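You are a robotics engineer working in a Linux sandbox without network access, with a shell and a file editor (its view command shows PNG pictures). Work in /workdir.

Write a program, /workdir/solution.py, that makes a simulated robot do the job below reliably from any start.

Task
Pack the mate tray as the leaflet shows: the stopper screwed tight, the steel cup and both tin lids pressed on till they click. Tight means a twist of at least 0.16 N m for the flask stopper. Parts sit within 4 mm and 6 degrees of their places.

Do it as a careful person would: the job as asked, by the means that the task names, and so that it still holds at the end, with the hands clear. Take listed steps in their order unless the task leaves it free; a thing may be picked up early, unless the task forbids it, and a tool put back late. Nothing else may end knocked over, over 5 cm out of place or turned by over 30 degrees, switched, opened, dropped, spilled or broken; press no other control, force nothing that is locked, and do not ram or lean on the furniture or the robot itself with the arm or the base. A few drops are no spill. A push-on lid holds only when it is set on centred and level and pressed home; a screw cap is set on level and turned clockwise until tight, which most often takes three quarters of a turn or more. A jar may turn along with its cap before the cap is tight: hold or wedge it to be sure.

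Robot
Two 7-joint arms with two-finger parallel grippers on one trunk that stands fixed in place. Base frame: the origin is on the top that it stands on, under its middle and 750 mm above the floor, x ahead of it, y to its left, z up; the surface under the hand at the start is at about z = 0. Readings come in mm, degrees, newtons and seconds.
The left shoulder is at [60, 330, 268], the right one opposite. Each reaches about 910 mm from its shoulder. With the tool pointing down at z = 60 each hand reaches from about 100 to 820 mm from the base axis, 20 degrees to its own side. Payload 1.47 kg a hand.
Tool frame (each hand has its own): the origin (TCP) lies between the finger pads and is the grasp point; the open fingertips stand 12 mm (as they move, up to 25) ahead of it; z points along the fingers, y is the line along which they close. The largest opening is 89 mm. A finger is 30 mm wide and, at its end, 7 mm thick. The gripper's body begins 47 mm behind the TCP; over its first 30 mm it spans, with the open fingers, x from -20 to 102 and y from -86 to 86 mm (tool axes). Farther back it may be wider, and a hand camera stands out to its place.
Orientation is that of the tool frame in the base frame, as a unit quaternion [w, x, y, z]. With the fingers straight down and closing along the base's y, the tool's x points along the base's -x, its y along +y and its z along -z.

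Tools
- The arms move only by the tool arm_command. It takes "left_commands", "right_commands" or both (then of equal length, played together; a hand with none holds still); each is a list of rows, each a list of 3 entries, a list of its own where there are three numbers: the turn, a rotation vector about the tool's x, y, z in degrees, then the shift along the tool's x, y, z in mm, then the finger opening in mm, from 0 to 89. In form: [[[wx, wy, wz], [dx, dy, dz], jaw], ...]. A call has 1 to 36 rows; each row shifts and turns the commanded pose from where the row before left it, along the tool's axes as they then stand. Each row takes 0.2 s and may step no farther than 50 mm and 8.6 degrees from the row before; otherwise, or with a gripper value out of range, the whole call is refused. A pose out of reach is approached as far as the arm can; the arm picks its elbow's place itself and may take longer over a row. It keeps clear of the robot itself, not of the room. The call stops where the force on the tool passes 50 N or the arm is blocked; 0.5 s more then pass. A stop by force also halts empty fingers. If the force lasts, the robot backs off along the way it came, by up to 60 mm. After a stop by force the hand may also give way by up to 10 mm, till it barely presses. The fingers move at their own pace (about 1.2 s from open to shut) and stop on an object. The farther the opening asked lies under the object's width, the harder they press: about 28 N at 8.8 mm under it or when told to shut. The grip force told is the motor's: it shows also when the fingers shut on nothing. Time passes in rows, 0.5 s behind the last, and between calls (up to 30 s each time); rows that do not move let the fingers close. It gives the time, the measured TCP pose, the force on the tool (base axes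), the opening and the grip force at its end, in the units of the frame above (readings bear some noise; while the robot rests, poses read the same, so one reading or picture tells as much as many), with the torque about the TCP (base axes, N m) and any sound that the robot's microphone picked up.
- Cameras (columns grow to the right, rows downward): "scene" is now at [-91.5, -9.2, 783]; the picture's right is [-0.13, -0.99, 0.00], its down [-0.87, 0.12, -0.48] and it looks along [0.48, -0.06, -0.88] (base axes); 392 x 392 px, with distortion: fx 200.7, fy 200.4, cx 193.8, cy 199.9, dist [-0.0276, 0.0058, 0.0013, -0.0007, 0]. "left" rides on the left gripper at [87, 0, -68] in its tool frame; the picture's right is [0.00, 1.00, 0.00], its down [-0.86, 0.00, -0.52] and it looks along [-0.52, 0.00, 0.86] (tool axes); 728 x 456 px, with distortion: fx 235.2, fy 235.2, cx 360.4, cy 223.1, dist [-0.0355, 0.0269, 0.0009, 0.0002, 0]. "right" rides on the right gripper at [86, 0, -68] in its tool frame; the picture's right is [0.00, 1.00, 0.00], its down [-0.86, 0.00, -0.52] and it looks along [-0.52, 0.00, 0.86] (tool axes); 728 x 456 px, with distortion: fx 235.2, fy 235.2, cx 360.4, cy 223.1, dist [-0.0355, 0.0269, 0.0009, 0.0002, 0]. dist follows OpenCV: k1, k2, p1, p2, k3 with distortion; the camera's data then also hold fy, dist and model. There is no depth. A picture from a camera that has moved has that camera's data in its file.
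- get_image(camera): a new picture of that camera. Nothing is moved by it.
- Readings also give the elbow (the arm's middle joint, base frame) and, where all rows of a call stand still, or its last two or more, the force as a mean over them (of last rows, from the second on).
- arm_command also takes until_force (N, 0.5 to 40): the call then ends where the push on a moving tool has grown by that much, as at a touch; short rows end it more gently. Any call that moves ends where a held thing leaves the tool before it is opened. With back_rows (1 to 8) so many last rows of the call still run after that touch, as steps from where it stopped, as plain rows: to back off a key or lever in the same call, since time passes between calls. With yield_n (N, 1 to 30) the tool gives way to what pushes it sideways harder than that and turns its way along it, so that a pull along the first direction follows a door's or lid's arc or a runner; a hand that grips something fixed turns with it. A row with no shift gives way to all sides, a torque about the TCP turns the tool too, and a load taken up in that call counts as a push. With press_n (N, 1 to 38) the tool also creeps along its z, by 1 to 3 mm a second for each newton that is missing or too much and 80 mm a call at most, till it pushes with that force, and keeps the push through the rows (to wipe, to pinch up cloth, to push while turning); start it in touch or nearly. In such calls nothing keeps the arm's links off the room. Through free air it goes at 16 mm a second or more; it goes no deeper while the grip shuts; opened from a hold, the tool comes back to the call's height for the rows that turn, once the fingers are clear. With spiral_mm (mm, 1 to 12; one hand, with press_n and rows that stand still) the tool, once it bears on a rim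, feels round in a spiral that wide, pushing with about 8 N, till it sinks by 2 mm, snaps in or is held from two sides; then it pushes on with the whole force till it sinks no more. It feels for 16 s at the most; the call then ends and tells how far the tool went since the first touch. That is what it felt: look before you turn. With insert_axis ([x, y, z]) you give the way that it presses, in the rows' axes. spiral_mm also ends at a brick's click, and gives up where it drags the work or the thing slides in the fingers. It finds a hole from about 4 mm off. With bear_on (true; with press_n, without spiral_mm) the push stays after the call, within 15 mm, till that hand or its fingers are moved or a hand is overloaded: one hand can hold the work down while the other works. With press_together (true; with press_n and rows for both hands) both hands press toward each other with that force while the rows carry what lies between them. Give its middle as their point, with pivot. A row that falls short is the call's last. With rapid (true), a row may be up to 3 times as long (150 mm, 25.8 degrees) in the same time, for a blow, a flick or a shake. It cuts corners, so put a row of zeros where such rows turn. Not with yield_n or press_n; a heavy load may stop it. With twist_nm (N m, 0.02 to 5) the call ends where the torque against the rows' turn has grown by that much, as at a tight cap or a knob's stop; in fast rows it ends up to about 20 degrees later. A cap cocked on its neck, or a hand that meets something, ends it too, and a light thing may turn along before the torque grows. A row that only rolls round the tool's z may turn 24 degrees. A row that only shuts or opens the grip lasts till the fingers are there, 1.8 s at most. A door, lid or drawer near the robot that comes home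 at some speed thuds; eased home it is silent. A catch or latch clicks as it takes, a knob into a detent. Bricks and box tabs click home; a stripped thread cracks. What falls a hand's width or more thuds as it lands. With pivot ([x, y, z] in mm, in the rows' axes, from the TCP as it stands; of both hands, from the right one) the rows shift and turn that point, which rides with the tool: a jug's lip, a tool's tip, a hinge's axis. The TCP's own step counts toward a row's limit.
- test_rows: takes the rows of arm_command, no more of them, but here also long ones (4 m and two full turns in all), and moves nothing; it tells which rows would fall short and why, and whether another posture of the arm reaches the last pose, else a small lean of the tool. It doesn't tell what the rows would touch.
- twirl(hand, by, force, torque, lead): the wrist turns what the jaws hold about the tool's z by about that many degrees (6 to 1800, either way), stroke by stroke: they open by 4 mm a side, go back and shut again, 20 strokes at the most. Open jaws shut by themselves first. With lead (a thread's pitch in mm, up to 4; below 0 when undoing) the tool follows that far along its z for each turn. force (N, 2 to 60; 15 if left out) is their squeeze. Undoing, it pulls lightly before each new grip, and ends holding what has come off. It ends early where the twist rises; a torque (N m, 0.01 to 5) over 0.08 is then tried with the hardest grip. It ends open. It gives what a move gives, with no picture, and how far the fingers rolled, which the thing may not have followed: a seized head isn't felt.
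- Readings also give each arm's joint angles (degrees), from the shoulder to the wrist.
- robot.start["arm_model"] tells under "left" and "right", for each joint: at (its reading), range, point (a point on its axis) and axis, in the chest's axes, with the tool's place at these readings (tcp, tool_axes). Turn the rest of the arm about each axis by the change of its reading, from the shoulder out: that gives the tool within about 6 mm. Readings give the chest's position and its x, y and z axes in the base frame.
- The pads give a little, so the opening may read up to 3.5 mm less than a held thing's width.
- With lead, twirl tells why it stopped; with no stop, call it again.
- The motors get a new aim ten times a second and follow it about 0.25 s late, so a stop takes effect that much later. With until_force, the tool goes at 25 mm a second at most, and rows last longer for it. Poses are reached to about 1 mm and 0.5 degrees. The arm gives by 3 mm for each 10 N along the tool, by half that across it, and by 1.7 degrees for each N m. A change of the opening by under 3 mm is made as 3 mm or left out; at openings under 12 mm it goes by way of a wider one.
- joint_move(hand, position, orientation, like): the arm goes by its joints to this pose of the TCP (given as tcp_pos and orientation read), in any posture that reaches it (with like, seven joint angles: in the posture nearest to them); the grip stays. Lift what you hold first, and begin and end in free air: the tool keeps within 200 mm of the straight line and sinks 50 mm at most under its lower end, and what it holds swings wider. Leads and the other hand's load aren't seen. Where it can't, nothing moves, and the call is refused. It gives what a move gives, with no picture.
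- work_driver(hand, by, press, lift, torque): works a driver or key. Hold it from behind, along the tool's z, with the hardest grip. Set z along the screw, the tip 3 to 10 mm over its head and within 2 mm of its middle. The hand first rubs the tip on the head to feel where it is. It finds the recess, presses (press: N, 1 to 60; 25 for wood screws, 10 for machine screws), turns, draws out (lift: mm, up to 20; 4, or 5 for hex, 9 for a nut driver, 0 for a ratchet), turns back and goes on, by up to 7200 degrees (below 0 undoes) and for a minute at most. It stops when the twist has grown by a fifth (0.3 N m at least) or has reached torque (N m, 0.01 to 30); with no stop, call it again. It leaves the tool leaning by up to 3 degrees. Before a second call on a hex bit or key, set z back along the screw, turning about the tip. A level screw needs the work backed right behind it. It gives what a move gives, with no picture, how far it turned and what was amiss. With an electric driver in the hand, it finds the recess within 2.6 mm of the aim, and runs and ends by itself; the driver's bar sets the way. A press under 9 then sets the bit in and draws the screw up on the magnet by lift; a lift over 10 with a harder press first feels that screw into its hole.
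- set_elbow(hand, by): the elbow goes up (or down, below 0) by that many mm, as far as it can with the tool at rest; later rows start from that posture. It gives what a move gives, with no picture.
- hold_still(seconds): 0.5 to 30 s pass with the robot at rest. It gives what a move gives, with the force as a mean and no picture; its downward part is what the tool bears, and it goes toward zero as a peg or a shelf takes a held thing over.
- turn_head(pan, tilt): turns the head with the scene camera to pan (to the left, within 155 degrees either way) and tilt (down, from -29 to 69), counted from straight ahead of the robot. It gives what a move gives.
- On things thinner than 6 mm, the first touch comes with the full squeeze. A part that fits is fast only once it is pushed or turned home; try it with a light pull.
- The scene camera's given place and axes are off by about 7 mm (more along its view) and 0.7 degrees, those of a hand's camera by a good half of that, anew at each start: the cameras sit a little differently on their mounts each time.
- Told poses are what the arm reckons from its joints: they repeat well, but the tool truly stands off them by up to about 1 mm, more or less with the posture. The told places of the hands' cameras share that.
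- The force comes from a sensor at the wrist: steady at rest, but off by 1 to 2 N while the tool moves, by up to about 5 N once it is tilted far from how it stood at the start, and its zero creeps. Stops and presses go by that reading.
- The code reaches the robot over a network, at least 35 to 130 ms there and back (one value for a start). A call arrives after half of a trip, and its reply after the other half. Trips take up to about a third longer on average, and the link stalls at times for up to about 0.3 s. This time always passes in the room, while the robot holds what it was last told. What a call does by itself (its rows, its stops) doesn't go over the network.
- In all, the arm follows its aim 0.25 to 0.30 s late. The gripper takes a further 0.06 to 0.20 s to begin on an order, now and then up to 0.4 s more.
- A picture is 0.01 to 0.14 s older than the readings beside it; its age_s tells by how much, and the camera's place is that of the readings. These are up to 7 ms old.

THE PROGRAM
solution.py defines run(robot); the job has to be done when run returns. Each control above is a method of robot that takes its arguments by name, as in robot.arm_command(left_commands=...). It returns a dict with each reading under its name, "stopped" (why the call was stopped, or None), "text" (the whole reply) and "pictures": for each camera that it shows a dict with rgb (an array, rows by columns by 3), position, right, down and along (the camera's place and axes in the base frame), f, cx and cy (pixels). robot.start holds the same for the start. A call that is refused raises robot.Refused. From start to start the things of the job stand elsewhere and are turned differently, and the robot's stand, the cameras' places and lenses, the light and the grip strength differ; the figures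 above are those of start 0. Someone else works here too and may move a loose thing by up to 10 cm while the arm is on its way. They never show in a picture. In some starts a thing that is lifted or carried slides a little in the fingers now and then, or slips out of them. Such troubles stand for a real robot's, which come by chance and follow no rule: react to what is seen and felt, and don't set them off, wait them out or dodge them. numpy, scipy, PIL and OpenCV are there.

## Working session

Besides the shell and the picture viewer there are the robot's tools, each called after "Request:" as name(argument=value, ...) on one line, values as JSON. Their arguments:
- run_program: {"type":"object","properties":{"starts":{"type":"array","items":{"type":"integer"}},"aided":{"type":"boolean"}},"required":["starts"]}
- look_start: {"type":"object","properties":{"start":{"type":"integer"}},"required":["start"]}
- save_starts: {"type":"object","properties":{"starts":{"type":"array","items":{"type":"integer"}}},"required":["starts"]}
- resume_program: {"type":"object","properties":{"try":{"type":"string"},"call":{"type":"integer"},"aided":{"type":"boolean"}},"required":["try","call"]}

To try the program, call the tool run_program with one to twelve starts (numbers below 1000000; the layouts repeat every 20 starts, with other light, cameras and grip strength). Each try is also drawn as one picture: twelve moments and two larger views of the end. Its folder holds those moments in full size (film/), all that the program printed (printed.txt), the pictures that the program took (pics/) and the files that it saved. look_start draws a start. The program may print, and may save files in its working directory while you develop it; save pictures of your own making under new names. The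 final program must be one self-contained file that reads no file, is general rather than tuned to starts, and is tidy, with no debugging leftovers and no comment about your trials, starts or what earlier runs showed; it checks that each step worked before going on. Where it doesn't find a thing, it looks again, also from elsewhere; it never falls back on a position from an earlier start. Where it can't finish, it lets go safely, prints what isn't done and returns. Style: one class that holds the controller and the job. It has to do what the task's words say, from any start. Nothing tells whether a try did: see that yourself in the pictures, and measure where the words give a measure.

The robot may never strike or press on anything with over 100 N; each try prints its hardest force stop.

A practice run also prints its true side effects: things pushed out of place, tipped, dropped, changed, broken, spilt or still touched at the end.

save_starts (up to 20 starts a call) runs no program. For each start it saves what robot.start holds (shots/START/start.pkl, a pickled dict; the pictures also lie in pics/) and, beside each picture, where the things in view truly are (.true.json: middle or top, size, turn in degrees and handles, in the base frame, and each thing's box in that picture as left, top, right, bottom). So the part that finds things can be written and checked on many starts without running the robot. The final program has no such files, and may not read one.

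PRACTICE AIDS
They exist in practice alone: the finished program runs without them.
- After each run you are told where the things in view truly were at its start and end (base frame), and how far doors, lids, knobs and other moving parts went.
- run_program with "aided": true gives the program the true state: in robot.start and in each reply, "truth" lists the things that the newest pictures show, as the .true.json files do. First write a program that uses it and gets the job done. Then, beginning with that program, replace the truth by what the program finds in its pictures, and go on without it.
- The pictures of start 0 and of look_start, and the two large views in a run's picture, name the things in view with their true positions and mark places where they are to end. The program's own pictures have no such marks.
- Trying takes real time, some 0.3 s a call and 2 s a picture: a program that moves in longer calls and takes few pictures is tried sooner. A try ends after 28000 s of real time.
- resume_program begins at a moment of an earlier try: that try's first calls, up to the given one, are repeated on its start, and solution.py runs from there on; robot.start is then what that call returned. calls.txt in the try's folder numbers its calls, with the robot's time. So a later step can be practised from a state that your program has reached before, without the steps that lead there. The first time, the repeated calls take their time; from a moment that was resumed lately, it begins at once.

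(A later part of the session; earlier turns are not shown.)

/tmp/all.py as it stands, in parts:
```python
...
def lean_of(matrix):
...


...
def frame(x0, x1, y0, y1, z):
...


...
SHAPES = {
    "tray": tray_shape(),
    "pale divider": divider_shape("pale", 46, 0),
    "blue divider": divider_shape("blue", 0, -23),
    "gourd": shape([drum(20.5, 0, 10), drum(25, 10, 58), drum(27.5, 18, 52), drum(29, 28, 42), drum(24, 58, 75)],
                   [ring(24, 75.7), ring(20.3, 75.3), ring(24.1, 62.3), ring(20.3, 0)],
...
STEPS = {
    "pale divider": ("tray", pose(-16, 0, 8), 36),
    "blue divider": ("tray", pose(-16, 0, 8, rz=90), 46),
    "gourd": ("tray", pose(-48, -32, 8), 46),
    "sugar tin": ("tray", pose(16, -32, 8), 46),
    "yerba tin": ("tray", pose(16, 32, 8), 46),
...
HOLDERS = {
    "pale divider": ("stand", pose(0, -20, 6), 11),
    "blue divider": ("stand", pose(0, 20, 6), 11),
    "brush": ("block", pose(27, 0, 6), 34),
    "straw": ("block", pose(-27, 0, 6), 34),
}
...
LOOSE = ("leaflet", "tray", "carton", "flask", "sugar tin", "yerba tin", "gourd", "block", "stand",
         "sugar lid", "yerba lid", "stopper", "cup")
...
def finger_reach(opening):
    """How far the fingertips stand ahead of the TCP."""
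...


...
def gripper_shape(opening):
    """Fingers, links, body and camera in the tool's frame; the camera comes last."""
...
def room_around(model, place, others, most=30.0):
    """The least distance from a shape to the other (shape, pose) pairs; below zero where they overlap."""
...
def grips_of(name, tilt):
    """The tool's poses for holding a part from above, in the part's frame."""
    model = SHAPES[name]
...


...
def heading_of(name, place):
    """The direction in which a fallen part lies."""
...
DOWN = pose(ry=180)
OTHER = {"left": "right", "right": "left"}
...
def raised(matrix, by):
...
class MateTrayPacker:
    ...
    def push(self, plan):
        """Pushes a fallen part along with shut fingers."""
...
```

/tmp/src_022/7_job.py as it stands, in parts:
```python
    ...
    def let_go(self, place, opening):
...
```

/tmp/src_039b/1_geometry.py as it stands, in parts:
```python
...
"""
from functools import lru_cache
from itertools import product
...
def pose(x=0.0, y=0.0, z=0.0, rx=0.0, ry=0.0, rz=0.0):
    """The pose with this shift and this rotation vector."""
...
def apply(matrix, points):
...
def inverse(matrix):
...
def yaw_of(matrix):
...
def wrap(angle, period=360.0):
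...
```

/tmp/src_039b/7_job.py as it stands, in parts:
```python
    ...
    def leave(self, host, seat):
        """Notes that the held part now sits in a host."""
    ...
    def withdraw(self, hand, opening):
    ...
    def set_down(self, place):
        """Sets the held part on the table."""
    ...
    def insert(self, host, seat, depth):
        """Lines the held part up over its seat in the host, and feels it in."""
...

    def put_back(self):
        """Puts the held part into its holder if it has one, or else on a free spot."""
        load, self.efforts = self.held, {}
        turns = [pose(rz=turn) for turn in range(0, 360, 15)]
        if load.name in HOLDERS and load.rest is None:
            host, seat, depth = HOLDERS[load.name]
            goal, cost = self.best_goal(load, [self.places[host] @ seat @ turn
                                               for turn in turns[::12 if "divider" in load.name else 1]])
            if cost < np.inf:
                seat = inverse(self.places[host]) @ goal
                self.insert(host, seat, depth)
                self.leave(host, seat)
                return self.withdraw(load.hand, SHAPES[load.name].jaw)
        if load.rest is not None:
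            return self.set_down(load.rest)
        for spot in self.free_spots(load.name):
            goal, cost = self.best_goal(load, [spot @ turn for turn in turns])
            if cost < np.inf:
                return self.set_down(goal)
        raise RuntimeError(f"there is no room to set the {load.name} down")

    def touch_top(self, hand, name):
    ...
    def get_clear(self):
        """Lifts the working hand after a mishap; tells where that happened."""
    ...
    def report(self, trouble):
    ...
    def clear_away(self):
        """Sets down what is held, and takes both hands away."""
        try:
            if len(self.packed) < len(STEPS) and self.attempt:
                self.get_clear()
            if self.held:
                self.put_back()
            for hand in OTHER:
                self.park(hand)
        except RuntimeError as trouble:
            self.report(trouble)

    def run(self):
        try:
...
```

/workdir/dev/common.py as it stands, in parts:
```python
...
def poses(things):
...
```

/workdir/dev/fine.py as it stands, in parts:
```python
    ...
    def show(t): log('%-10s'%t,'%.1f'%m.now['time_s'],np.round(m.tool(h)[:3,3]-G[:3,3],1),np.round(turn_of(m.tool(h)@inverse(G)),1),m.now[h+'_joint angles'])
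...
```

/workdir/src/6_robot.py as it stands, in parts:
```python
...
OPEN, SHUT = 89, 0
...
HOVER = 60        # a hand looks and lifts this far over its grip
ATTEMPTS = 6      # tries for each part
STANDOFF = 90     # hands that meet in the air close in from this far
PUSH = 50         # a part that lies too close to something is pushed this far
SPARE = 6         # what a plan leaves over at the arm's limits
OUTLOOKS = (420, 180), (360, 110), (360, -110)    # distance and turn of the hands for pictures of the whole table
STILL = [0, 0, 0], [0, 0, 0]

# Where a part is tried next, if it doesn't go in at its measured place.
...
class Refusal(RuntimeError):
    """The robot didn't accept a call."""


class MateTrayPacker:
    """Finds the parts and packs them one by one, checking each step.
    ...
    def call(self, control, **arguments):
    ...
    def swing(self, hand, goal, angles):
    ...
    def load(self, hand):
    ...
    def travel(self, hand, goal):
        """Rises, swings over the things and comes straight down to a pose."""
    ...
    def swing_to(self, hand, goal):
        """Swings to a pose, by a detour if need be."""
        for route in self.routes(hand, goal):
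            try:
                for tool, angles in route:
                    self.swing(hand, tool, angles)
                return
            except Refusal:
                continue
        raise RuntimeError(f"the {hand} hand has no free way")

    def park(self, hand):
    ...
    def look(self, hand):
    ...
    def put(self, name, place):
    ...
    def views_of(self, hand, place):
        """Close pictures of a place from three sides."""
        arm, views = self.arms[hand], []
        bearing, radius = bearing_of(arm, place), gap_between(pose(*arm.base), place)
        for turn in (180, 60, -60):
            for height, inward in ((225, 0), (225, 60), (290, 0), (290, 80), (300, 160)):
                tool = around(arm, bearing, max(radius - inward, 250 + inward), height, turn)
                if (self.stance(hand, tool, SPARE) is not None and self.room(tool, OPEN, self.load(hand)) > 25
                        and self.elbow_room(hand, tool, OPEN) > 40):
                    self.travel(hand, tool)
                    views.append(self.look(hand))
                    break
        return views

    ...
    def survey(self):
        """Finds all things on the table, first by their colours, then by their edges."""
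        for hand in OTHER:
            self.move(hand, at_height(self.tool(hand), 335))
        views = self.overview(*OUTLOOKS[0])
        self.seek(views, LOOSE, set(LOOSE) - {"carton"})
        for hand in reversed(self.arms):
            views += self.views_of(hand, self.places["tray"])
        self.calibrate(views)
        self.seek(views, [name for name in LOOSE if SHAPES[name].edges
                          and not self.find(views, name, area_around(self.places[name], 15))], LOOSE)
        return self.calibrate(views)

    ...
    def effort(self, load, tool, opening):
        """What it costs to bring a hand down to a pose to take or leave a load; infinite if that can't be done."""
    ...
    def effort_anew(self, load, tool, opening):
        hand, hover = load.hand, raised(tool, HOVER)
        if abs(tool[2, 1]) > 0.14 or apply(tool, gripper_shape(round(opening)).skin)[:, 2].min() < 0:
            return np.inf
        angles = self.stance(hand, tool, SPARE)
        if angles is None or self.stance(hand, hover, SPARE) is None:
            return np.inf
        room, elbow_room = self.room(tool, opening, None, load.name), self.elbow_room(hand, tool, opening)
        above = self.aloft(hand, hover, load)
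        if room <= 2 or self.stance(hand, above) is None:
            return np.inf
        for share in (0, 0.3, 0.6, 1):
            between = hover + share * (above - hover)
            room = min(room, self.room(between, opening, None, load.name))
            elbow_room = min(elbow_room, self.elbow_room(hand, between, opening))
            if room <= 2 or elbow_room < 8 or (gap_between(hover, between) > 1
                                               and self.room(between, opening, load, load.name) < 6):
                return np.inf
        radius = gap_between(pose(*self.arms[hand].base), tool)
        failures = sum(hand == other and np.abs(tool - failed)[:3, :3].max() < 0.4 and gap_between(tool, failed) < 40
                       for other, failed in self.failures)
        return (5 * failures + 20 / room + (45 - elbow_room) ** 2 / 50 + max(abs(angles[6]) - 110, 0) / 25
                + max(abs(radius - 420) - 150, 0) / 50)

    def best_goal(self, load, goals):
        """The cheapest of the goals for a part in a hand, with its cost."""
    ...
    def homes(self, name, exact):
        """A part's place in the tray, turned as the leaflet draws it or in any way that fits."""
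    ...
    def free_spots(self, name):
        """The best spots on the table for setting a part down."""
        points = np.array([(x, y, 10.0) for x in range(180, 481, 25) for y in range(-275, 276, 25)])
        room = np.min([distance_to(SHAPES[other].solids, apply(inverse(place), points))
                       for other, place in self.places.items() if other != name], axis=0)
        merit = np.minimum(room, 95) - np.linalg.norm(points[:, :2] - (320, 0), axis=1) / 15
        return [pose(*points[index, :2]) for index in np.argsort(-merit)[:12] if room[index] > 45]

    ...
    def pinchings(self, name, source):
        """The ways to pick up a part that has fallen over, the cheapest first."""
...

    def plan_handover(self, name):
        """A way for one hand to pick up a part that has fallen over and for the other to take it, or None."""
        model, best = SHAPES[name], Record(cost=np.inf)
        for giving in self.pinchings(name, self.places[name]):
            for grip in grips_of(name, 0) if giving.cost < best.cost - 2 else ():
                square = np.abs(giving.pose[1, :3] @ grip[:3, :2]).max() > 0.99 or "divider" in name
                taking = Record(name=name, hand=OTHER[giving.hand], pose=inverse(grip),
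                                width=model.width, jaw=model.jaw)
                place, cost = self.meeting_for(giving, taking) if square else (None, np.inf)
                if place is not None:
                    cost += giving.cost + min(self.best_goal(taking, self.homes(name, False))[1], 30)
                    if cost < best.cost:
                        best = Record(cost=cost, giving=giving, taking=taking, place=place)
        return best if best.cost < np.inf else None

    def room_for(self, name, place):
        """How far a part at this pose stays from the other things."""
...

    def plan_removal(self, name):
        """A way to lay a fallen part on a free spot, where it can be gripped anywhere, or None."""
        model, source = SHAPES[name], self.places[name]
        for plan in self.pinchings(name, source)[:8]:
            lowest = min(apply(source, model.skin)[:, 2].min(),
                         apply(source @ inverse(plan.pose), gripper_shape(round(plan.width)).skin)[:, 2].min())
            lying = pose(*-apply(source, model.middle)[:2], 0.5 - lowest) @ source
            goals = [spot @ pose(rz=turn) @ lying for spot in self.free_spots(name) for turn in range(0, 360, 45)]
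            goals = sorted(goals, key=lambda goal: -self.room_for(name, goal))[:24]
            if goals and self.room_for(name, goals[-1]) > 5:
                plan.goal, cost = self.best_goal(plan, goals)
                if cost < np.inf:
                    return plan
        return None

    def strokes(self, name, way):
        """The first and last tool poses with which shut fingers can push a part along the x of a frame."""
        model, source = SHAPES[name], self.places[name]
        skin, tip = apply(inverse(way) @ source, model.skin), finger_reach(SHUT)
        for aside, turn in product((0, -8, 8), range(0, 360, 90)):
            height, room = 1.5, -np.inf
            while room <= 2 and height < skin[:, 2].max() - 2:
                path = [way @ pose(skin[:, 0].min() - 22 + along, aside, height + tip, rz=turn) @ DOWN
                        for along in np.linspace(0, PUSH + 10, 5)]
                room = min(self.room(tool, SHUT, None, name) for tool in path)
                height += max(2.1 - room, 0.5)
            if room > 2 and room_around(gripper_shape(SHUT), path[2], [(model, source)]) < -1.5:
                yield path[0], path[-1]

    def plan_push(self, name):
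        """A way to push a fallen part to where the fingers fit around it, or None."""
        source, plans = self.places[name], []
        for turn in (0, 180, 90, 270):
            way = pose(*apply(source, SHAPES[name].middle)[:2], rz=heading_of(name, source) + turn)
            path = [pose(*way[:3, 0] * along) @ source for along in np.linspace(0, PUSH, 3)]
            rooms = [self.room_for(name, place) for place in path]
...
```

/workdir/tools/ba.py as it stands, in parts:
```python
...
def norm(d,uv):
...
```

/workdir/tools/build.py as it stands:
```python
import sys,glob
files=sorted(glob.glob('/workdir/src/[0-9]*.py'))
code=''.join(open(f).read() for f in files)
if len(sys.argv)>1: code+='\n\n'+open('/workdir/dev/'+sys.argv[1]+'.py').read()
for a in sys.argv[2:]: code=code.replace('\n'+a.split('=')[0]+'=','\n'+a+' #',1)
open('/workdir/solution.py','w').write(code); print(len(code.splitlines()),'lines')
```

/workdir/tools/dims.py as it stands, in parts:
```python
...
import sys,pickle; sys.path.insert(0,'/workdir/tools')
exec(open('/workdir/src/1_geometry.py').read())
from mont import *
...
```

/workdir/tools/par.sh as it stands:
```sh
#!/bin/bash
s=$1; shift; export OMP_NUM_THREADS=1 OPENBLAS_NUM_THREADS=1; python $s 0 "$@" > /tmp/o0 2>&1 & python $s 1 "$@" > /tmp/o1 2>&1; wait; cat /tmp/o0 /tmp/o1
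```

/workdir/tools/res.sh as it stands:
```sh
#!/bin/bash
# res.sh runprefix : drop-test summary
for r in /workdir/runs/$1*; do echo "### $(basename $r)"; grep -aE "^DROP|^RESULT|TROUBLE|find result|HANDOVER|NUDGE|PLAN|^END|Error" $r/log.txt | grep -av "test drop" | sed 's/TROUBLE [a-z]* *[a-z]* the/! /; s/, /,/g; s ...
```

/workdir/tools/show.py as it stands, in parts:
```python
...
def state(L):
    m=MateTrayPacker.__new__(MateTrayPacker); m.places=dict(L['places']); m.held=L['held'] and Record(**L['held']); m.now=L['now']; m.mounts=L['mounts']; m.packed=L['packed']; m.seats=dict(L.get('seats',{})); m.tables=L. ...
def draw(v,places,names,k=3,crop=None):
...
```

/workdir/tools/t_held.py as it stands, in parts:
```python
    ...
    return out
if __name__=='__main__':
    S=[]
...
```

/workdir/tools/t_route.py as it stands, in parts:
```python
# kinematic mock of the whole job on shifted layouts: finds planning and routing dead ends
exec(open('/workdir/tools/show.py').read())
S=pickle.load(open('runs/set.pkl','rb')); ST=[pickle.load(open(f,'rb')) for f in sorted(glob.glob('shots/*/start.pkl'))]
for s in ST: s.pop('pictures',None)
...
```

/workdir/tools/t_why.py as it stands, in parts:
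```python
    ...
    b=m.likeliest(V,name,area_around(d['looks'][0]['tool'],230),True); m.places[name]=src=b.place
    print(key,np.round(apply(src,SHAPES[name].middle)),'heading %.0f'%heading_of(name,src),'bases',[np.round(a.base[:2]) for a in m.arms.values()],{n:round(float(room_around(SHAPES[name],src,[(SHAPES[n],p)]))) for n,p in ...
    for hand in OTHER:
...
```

```bash
cd /workdir; python - <<'E'
def edit(p,*pairs):
    s=open(p).read()
    for a,b in pairs:
        assert s.count(a)==1,a
        s=s.replace(a,b)
    open(p,'w').write(s)
edit('src/6_robot.py',
('ATTEMPTS = 6      # tries for each part','ATTEMPTS = 10     # tries for each part'),
('''    """The robot didn't accept a call."""''','''    """A move can't be made."""'''),
('''raise RuntimeError(f"the {hand} hand has no free way")''','''raise Refusal(f"the {hand} hand has no free way")'''),
('''            try:
                for tool, angles in route:
                    self.swing(hand, tool, angles)
                return
            except Refusal:
                continue
''','''            with suppress(Refusal):
                for tool, angles in route:
                    self.swing(hand, tool, angles)
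                return
'''),
('''                    self.travel(hand, tool)
                    views.append(self.look(hand))
                    break
''','''                    with suppress(Refusal):
                        self.travel(hand, tool)
                        views.append(self.look(hand))
                        break
'''),
('''        if abs(tool[2, 1]) > 0.14 or apply(tool, gripper_shape(round(opening)).skin)[:, 2].min() < 0:''',
 '''        if apply(tool, gripper_shape(round(opening)).skin)[:, 2].min() < 0:'''),
('''            for hand in OTHER:
                for grip in grips_of(name, tilt):
                    plan = Record(name=name, hand=hand, pose=inverse(grip), width=model.width, jaw=jaw)
                    plan.cost = self.effort(plan, source @ grip, jaw) + abs(tilt) / 6
                    if plan.cost < best.cost:
                        plan.goal, cost = self.best_goal(plan, goals)
                        plan.cost += cost + abs(wrap(yaw_of(plan.goal) - yaw_of(source))) / 200
                        best = min(best, plan, key=lambda each: each.cost)
''','''            level_grips = [grip for grip in grips_of(name, tilt) if abs((source @ grip)[2, 1]) < 0.14]
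            for hand, grip in product(OTHER, level_grips):
                plan = Record(name=name, hand=hand, pose=inverse(grip), width=model.width, jaw=jaw)
                plan.cost = self.effort(plan, source @ grip, jaw) + abs(tilt) / 6
                if plan.cost < best.cost:
                    plan.goal, cost = self.best_goal(plan, goals)
                    plan.cost += cost + abs(wrap(yaw_of(plan.goal) - yaw_of(source))) / 200
                    best = min(best, plan, key=lambda each: each.cost)
'''))
edit('src/1_geometry.py',('from functools import lru_cache','from contextlib import suppress\nfrom functools import lru_cache'))
edit('src/7_job.py',
('''    def put_back(self):
        """Puts the held part into its holder if it has one, or else on a free spot."""
        load, self.efforts = self.held, {}
        turns = [pose(rz=turn) for turn in range(0, 360, 15)]
        if load.name in HOLDERS and load.rest is None:
            host, seat, depth = HOLDERS[load.name]
            goal, cost = self.best_goal(load, [self.places[host] @ seat @ turn
                                               for turn in turns[::12 if "divider" in load.name else 1]])
            if cost < np.inf:
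                seat = inverse(self.places[host]) @ goal
                self.insert(host, seat, depth)
                self.leave(host, seat)
                return self.withdraw(load.hand, SHAPES[load.name].jaw)
        if load.rest is not None:
            return self.set_down(load.rest)
        for spot in self.free_spots(load.name):
            goal, cost = self.best_goal(load, [spot @ turn for turn in turns])
            if cost < np.inf:
                return self.set_down(goal)
        raise RuntimeError(f"there is no room to set the {load.name} down")
''','''    def set_aside(self):
        """Sets the held part on a free spot, or, if it was picked up lying, back where it lay."""
        load, self.efforts = self.held, {}
        if load.rest is not None:
            return self.set_down(load.rest)
        for spot in self.free_spots(load.name):
            goal, cost = self.best_goal(load, [spot @ pose(rz=turn) for turn in range(0, 360, 15)])
            if cost < np.inf:
                return self.set_down(goal)
        raise RuntimeError(f"there is no room to set the {load.name} down")

    def put_back(self):
        """Puts the held part into its holder if it has one, or else sets it aside."""
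        load, self.efforts = self.held, {}
        if load.name not in HOLDERS or load.rest is not None:
            return self.set_aside()
        host, seat, depth = HOLDERS[load.name]
        goal, cost = self.best_goal(load, [self.places[host] @ seat @ pose(rz=turn)
                                           for turn in range(0, 360, 180 if "divider" in load.name else 15)])
        if cost == np.inf:
            return self.set_aside()
        seat = inverse(self.places[host]) @ goal
        self.insert(host, seat, depth)
        self.leave(host, seat)
        return self.withdraw(load.hand, SHAPES[load.name].jaw)
'''),
('''        try:
            if len(self.packed) < len(STEPS) and self.attempt:
                self.get_clear()
            if self.held:
                self.put_back()
            for hand in OTHER:
                self.park(hand)
        except RuntimeError as trouble:
            self.report(trouble)
''','''        for let_go in (self.put_back, self.set_aside, self.set_aside):
            try:
                if len(self.packed) < len(STEPS) and self.attempt:
                    self.get_clear()
                if self.held:
                    let_go()
                for hand in OTHER:
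                    self.park(hand)
                return
            except RuntimeError as trouble:
                self.report(trouble)
'''))
E
cat > tools/t_cover.py <<'E'
# synthetic fallen parts: how often is there no way to get them?
exec(open('/workdir/tools/show.py').read())
S=pickle.load(open('runs/set.pkl','rb')); ST=pickle.load(open('shots/0/start.pkl','rb')); ST.pop('pictures',None)
def case(seed):
    rnd=np.random.default_rng(seed); m=MateTrayPacker(Record(start=ST)); P=poses(S[20+seed%20]['truth'].values())
    for n in LOOSE: m.put(n,P[n])
    name=list(STEPS)[rnd.integers(12)]
    for n in STEPS:
        if n==name: break
        m.seats.pop(n,None); m.places[n]=m.homes(n,True)[0]
    src=m.places.pop(name); m.seats.pop(name,None); u=0 if rnd.random()<.6 else rnd.uniform(0,.9); p=src[:2,3]*(1-u)+u*m.homes(name,True)[0][:2,3]
    tilt=146 if 'lid' in name else 80 if name=='stopper' else 90; mod=SHAPES[name]
    R=pose(rz=rnd.uniform(0,360),)@pose(rx=tilt)@pose(*-mod.middle); R=raised(R,-apply(R,mod.skin)[:,2].min())
    for _ in range(200):
        d=pose(rz=rnd.uniform(0,360))[:2,0]; q=p+rnd.normal(0,25+_/3,2)
        if m.room_for(name,pose(*q)@R)>.5: break
    for _ in range(int(rnd.exponential(30 if name in HOLDERS else 110)/2)):
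        if m.room_for(name,pose(*q+2*d)@R)<.5: break
        q=q+2*d
    m.places[name]=pose(*q)@R
    return m,name,q
if __name__=='__main__':
  A=sys.argv[2:]; seeds=list(range(int(A[0]),int(A[1]))) if len(A)==2 else list(map(int,A)); from collections import Counter; C=Counter()
  for seed in seeds[int(sys.argv[1])::2]:
    m,name,q=case(seed); t=time.time()
    if q[0]<-40 or abs(q[1])>690: C['off']+=1; continue
    how=next((f for f in('plan_handover','plan_removal','plan_push') if getattr(m,f)(name)),None); C[how]+=1
    if how in(None,'plan_push'): print(seed,how,name,np.round(q),'heading %.0f'%heading_of(name,m.places[name]),{n:round(r) for n,p in m.places.items() if n!=name and (r:=room_around(SHAPES[name],m.places[name],[(SHAPES[n],p)],60))<60},'%.0fs'%(time.time()-t),flush=True)
  print(C)
E
python tools/build.py aided; timeout 570 bash tools/par.sh tools/t_cover.py 0 160; cat /tmp/o0 /tmp/o1 | wc -l
```

```text
2021 lines
6 None sugar lid [  94. -404.] heading 43 {'right base': 1} 2s
16 plan_push yerba lid [ 475. -245.] heading -56 {'leaflet': 10, 'block': 26, 'brush': 46} 26s
40 None yerba lid [ 300. -184.] heading -69 {'tray': 2, 'yerba tin': 55, 'block': 10, 'straw': 31} 2s
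48 None blue divider [188. 375.] heading -175 {'left base': 2, 'stand': 40} 2s
62 None sugar lid [ 353. -227.] heading 14 {'tray': 29, 'block': 1, 'straw': 20} 5s
64 plan_push yerba lid [139. 102.] heading -66 {'cup': 1} 6s
74 None gourd [182. 343.] heading 154 {'left base': 17} 5s
76 plan_push yerba lid [ 329. -102.] heading 170 {'tray': 1, 'gourd': 15, 'pale divider': 10} 11s
88 None yerba lid [355.  65.] heading 158 {'tray': 2, 'sugar tin': 46, 'pale divider': 50} 3s
116 plan_push gourd [412. -54.] heading -108 {'leaflet': 55, 'tray': 1, 'blue divider': 40, 'sugar lid': 32} 26s
148 None blue divider [317. 220.] heading -94 {'tray': 2, 'yerba tin': 58, 'stand': 20, 'cup': 21} 2s
154 plan_push sugar tin [ 350. -284.] heading -18 {'yerba tin': 1, 'block': 45, 'yerba lid': 28} 5s
Counter({'plan_handover': 63, None: 7, 'plan_push': 5, 'plan_removal': 5})
25 None yerba lid [ 40. -74.] heading -12 {'mast': 1} 3s
49 None pale divider [   8. -206.] heading 141 {'right base': 2, 'stand': 34, 'blue divider': 28} 1s
53 None cup [624. 296.] heading -114 {'carton': 1} 5s
59 None cup [187. 292.] heading 46 {'left base': 38, 'stand': 14} 3s
61 plan_push sugar lid [ 169. -115.] heading 165 {'tray': 1, 'yerba tin': 45, 'pale divider': 48} 7s
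73 None cup [725. 244.] heading 7 {'wall': 1, 'carton': 52} 6s
91 None stopper [189.   7.] heading 15 {'tray': 2, 'yerba tin': 46, 'stand': 50, 'pale divider': 51} 3s
103 plan_push yerba lid [ 412. -163.] heading -24 {'tray': 13, 'gourd': 43} 23s
119 plan_push sugar lid [400.  54.] heading -38 {'tray': 1, 'sugar tin': 44, 'yerba tin': 59, 'pale divider': 42} 24s
125 None sugar lid [ 282. -121.] heading 50 {'tray': 1, 'sugar tin': 45, 'yerba tin': 58, 'pale divider': 42} 4s
131 None sugar lid [ 464. -224.] heading -36 {'leaflet': 2, 'block': 44} 15s
133 None yerba lid [ 153. -348.] heading 40 {'right base': 2} 2s
Counter({'plan_handover': 64, None: 9, 'plan_push': 3, 'plan_removal': 2, 'off': 2})
26
```

```bash
cd /workdir; python - <<'E'
p='src/6_robot.py'; s=open(p).read()
i=s.index('    def strokes(self')
s=s[:i]+'''    def strokes(self, name, way, length):
        """The first and last tool poses with which shut fingers can push a part along the x of a frame."""
        part, fingers = [(SHAPES[name], self.places[name])], gripper_shape(SHUT)
        skin = apply(inverse(way) @ self.places[name], SHAPES[name].skin)
        for tilt, aside, turn in product(PUSH_TILTS, (0, -8, 8), range(0, 360, 90)):
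            tool = pose(skin[:, 0].min() - 22, aside, 0, *tilt) @ pose(z=finger_reach(SHUT), rz=turn) @ DOWN
            height, room = 1.5 - apply(tool, fingers.skin)[:, 2].min(), -np.inf
            while room <= 2 and height < skin[:, 2].max() - 2:
                path = [way @ pose(along, 0, height) @ tool for along in np.linspace(0, length + 10, 6)]
                room = min(self.room(each, SHUT, None, name) for each in path)
                height += max(2.1 - room, 3)
            if room > 2 and room_around(fingers, path[0], part) > 2 and any(
                    room_around(fingers, each, part) < -1.5 for each in path):
                yield path[0], path[-1]

    def plan_push(self, name):
        """A way to push a fallen part toward the open, best to where the fingers fit around it, or None."""
        source, pushes = self.places[name], []
        middle = apply(source, SHAPES[name].middle)[:2]
        for turn, length in product(range(0, 360, 15), PUSH_LENGTHS):
            way = pose(*middle, rz=heading_of(name, source) + turn)
            path = [pose(*way[:3, 0] * along) @ source for along in np.linspace(0, length, 5)]
            rooms = [self.room_for(name, place) for place in path]
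            if min(rooms) > min(rooms[0], 0) - 1.5:
                merit = (40 * bool(self.pinchings(name, path[-1])) + rooms[-1] - abs(wrap(turn, 90)) / 3 - length / 10
                         - np.linalg.norm(middle + length * way[:2, 0] - MIDDLE) / 10)
                pushes.append((merit, way, length))
        for _, way, length in sorted(pushes, key=lambda push: -push[0]):
            for (first, last), hand in product(self.strokes(name, way, length), OTHER):
                plan = Record(name=name, hand=hand, pose=inverse(first) @ source, first=first, last=last)
                if self.effort(plan, first, SHUT) < np.inf and self.effort(plan, last, SHUT) < np.inf:
                    return plan
        return None
'''
def rep(a,b):
    global s
    assert s.count(a)==1,a
    s=s.replace(a,b)
rep('''PUSH = 50         # a part that lies too close to something is pushed this far
''','')
rep('''STILL = [0, 0, 0], [0, 0, 0]
''','''MIDDLE = 320, 0   # where both hands work best
STILL = [0, 0, 0], [0, 0, 0]

# How far a part that lies too close to something is pushed, and how the tool may be tilted for that.
PUSH_LENGTHS = 50, 90
PUSH_TILTS = (0, 0), (-18, 0), (18, 0), (0, -20), (-38, 0), (38, 0)
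''')
rep('points[:, :2] - (320, 0)','points[:, :2] - MIDDLE')
open(p,'w').write(s)
p='tools/t_cover.py'; s=open(p).read()
i=s.index("    how=next(")
s=s[:i]+'''    near={n:round(r) for n,p in m.places.items() if n!=name and (r:=room_around(SHAPES[name],m.places[name],[(SHAPES[n],p)],60))<60}; out=[]
    for k in range(5):
        m.efforts={}; how=next((f for f in('plan_handover','plan_removal') if getattr(m,f)(name)),None)
        if how: break
        p=m.plan_push(name)
        if not p: break
        d=p.last[:3,3]-p.first[:3,3]; d*=1-10/np.linalg.norm(d); m.places[name]=pose(*d)@m.places[name]; out.append('%s%s t%.0f z%.0f'%(p.hand[0],np.round(d[:2]),lean_of(p.first@DOWN),p.first[2,3]))
    C[how,len(out)]+=1
    if out or not how: print(seed,how,name,np.round(q),near,out,'%.0fs'%(time.time()-t),flush=True)
  print(C)
'''
open(p,'w').write(s)
E
timeout 575 bash tools/par.sh tools/t_cover.py 6 25 40 49 48 53 62 59 74 73 88 91 148 125 131 133 16 61 64 103 76 119 116 154;  cat /tmp/o0 /tmp/o1 | wc -l
```

```text
13
```

```bash
cat /tmp/o0 /tmp/o1; pgrep -fa t_cover
```

```text
6 plan_handover sugar lid [  94. -404.] {'right base': 1} ['r[-27. -42.] t38 z32'] 15s
40 plan_handover yerba lid [ 300. -184.] {'tray': 2, 'yerba tin': 55, 'block': 10, 'straw': 31} ['l[56. 70.] t0 z27'] 17s
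48 None blue divider [188. 375.] {'left base': 2, 'stand': 40} [] 21s
62 plan_handover sugar lid [ 353. -227.] {'tray': 29, 'block': 1, 'straw': 20} ['l[-50.   1.] t0 z27'] 21s
74 plan_handover gourd [182. 343.] {'left base': 17} ['l[22. 45.] t38 z59'] 40s
88 plan_handover yerba lid [355.  65.] {'tray': 2, 'sugar tin': 46, 'pale divider': 50} ['r[ 40. -30.] t0 z64'] 89s
148 None blue divider [317. 220.] {'tray': 2, 'yerba tin': 58, 'stand': 20, 'cup': 21} [] 5s
131 plan_handover sugar lid [ 464. -224.] {'leaflet': 2, 'block': 44} ['r[-36.  82.] t0 z60'] 253s
16 plan_handover yerba lid [ 475. -245.] {'leaflet': 10, 'block': 26, 'brush': 46} ['r[-50.  75.] t0 z27'] 97s
25 plan_handover yerba lid [ 40. -74.] {'mast': 1} ['r[50.  3.] t0 z41'] 41s
49 None pale divider [   8. -206.] {'right base': 2, 'stand': 34, 'blue divider': 28} [] 14s
53 plan_handover cup [624. 296.] {'carton': 1} ['l[-82.  37.] t0 z62'] 94s
59 plan_handover cup [187. 292.] {'left base': 38, 'stand': 14} ['r[-24. -44.] t18 z30'] 33s
```

```bash
cd /workdir; python tools/build.py aided "RESUME='039'" "STOP='yerba lid'"; grep -a KEEP runs/039_start92/log.txt | tail -5;  grep -a KEEP runs/039_start97/log.txt | head -4
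```

```text
2031 lines
KEEP recover292 call 292
KEEP recover316 call 316
KEEP recover330 call 330
KEEP recover341 call 341
KEEP recover352 call 352
KEEP pale divider call 52
KEEP blue divider call 89
KEEP gourd call 130
KEEP recover148 call 148
```

Request:
resume_program(try="039_start92", call=316, aided=true)

```text
start 92: the program ran to its end; ended at 1244 s after 280 calls; force stops 0; side effects: none; picture: runs/043_start92/film.png
truly, at the start (base frame, mm): mate tray middle [367.0, 24.0, 22.0], turned 10.0 degrees; pale divider middle [293.0, 195.0, 29.0], turned -53.0 degrees; blue divider middle [325.0, 219.0, 29.0], turned -53.0 degrees; small gourd middle [466.0, 235.0, 38.0], turned -40.0 degrees; small yerba tin middle [426.0, -274.0, 44.0], turned -173.0 degrees; small sugar tin middle [320.0, -134.0, 44.0], turned 83.0 degrees; small flask middle [210.0, 366.0, 76.0], turned -91.0 degrees; steel straw middle [454.0, -143.0, 86.0], turned -78.0 degrees; straw brush middle [466.0, -196.0, 70.0], turned -78.0 degrees; yerba tin lid middle [177.0, -167.0, 14.0], turned 149.0 degrees; sugar tin lid middle [281.0, -237.0, 14.0], turned -37.0 degrees; flask stopper middle [218.0, 80.0, 14.0], turned -153.0 degrees; steel cup middle [581.0, 298.0, 18.0], turned -118.0 degrees; drilled block middle [460.0, -169.0, 20.0], turned -78.0 degrees; leaflet middle [638.0, 10.0, 133.0], turned -88.0 degrees; divider stand middle [309.0, 207.0, 9.0], turned -53.0 degrees
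truly, at the end (base frame, mm): mate tray middle [367.0, 24.0, 22.0], turned 10.0 degrees; pale divider middle [351.0, 21.0, 31.0], turned -170.0 degrees; blue divider middle [351.0, 22.0, 31.0], turned -80.0 degrees; small gourd middle [325.0, -16.0, 46.0], turned -76.0 degrees; small yerba tin middle [454.0, -280.0, 44.0], turned 174.0 degrees; small sugar tin middle [389.0, -5.0, 52.0], turned 11.0 degrees; small flask middle [210.0, 366.0, 76.0], turned -91.0 degrees; steel straw middle [454.0, -143.0, 86.0], turned -78.0 degrees; straw brush middle [466.0, -196.0, 70.0], turned -78.0 degrees; yerba tin lid middle [233.0, -46.0, 14.0], turned 62.0 degrees; sugar tin lid middle [389.0, -5.0, 100.0], turned -38.0 degrees; flask stopper middle [218.0, 80.0, 14.0], turned -153.0 degrees; steel cup middle [581.0, 298.0, 18.0], turned -118.0 degrees
yerba lid : the left hand fell short: stopped in row 34 (left hand): the held thing left the tool; the
yerba lid : the right hand fell short: stopped in row 12 (right hand): the force on the tool changed b
yerba lid : the yerba lid isn't where it was expected
yerba lid : the right hand fell short: stopped in row 13 (right hand): the force on the tool changed b
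yerba lid : the yerba lid isn't where it was expected
yerba lid : the yerba lid isn't where it was expected
yerba lid : the right hand fell short: stopped in row 12 (right hand): the force on the tool changed b
yerba lid : the right hand fell short: stopped in row 12 (right hand): the force on the tool changed b
yerba lid : the left hand fell short: stopped in row 12 (left hand): the force on the tool changed by 
yerba lid : the left hand fell short: stopped in row 12 (left hand): the force on the tool changed by 
Not packed: yerba lid, flask, stopper, cup, brush, straw.
```

```bash
cd /workdir; W=150 bash tools/res.sh 043; ls runs/043_start92; wc -l src/*.py
```

```text
### 043_start92
NUDGE right [ 525. -206.   62.] [ 510. -108.   62.]
f yerba lid True ([6.9,0.7,10.3],'tilt 38/146')
PLAN yerba lid left cost 5.7 lean 15 grip 53 [ 388. -111.   15.]
!  left hand fell short: stopped in row 34 (left hand): the held thing left the tool
f yerba lid True ([-4.9,-1.0,11.1],'tilt 28/180')
PLAN yerba lid right cost 3.3 lean 28 grip 0 [212. -45.  14.]
!  right hand fell short: stopped in row 12 (right hand): the force on the tool changed by as much as was asked
PLAN yerba lid left cost 3.4 lean 28 grip 0 [215. -46.  14.]
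!  yerba lid isn't where it was expected
PLAN yerba lid right cost 3.3 lean 28 grip 0 [218. -45.  14.]
!  right hand fell short: stopped in row 13 (right hand): the force on the tool changed by as much as was asked
PLAN yerba lid right cost 3.4 lean 28 grip 0 [220. -44.  14.]
!  yerba lid isn't where it was expected
PLAN yerba lid left cost 4.1 lean 28 grip 0 [220. -44.  14.]
!  yerba lid isn't where it was expected
f yerba lid True ([-3.4,-0.6,9.5],'tilt 21/180')
PLAN yerba lid right cost 2.9 lean 21 grip 0 [221. -45.  11.]
!  right hand fell short: stopped in row 12 (right hand): the force on the tool changed by as much as was asked
PLAN yerba lid right cost 3.5 lean 21 grip 0 [225. -47.  11.]
!  right hand fell short: stopped in row 12 (right hand): the force on the tool changed by as much as was asked
PLAN yerba lid left cost 3.5 lean 21 grip 0 [226. -48.  11.]
!  left hand fell short: stopped in row 12 (left hand): the force on the tool changed by as much as was asked
PLAN yerba lid left cost 3.9 lean 21 grip 0 [232. -49.  11.]
!  left hand fell short: stopped in row 12 (left hand): the force on the tool changed by as much as was asked
END packed 6 cpu 127 MB 198
calls.txt
film
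film.png
log.txt
looks.pkl
pics
printed.txt
solution.py
states.pkl
  173 src/1_geometry.py
  265 src/2_things.py
  110 src/3_arms.py
  159 src/4_seeing.py
  207 src/5_finding.py
  615 src/6_robot.py
  415 src/7_job.py
 1944 total
```

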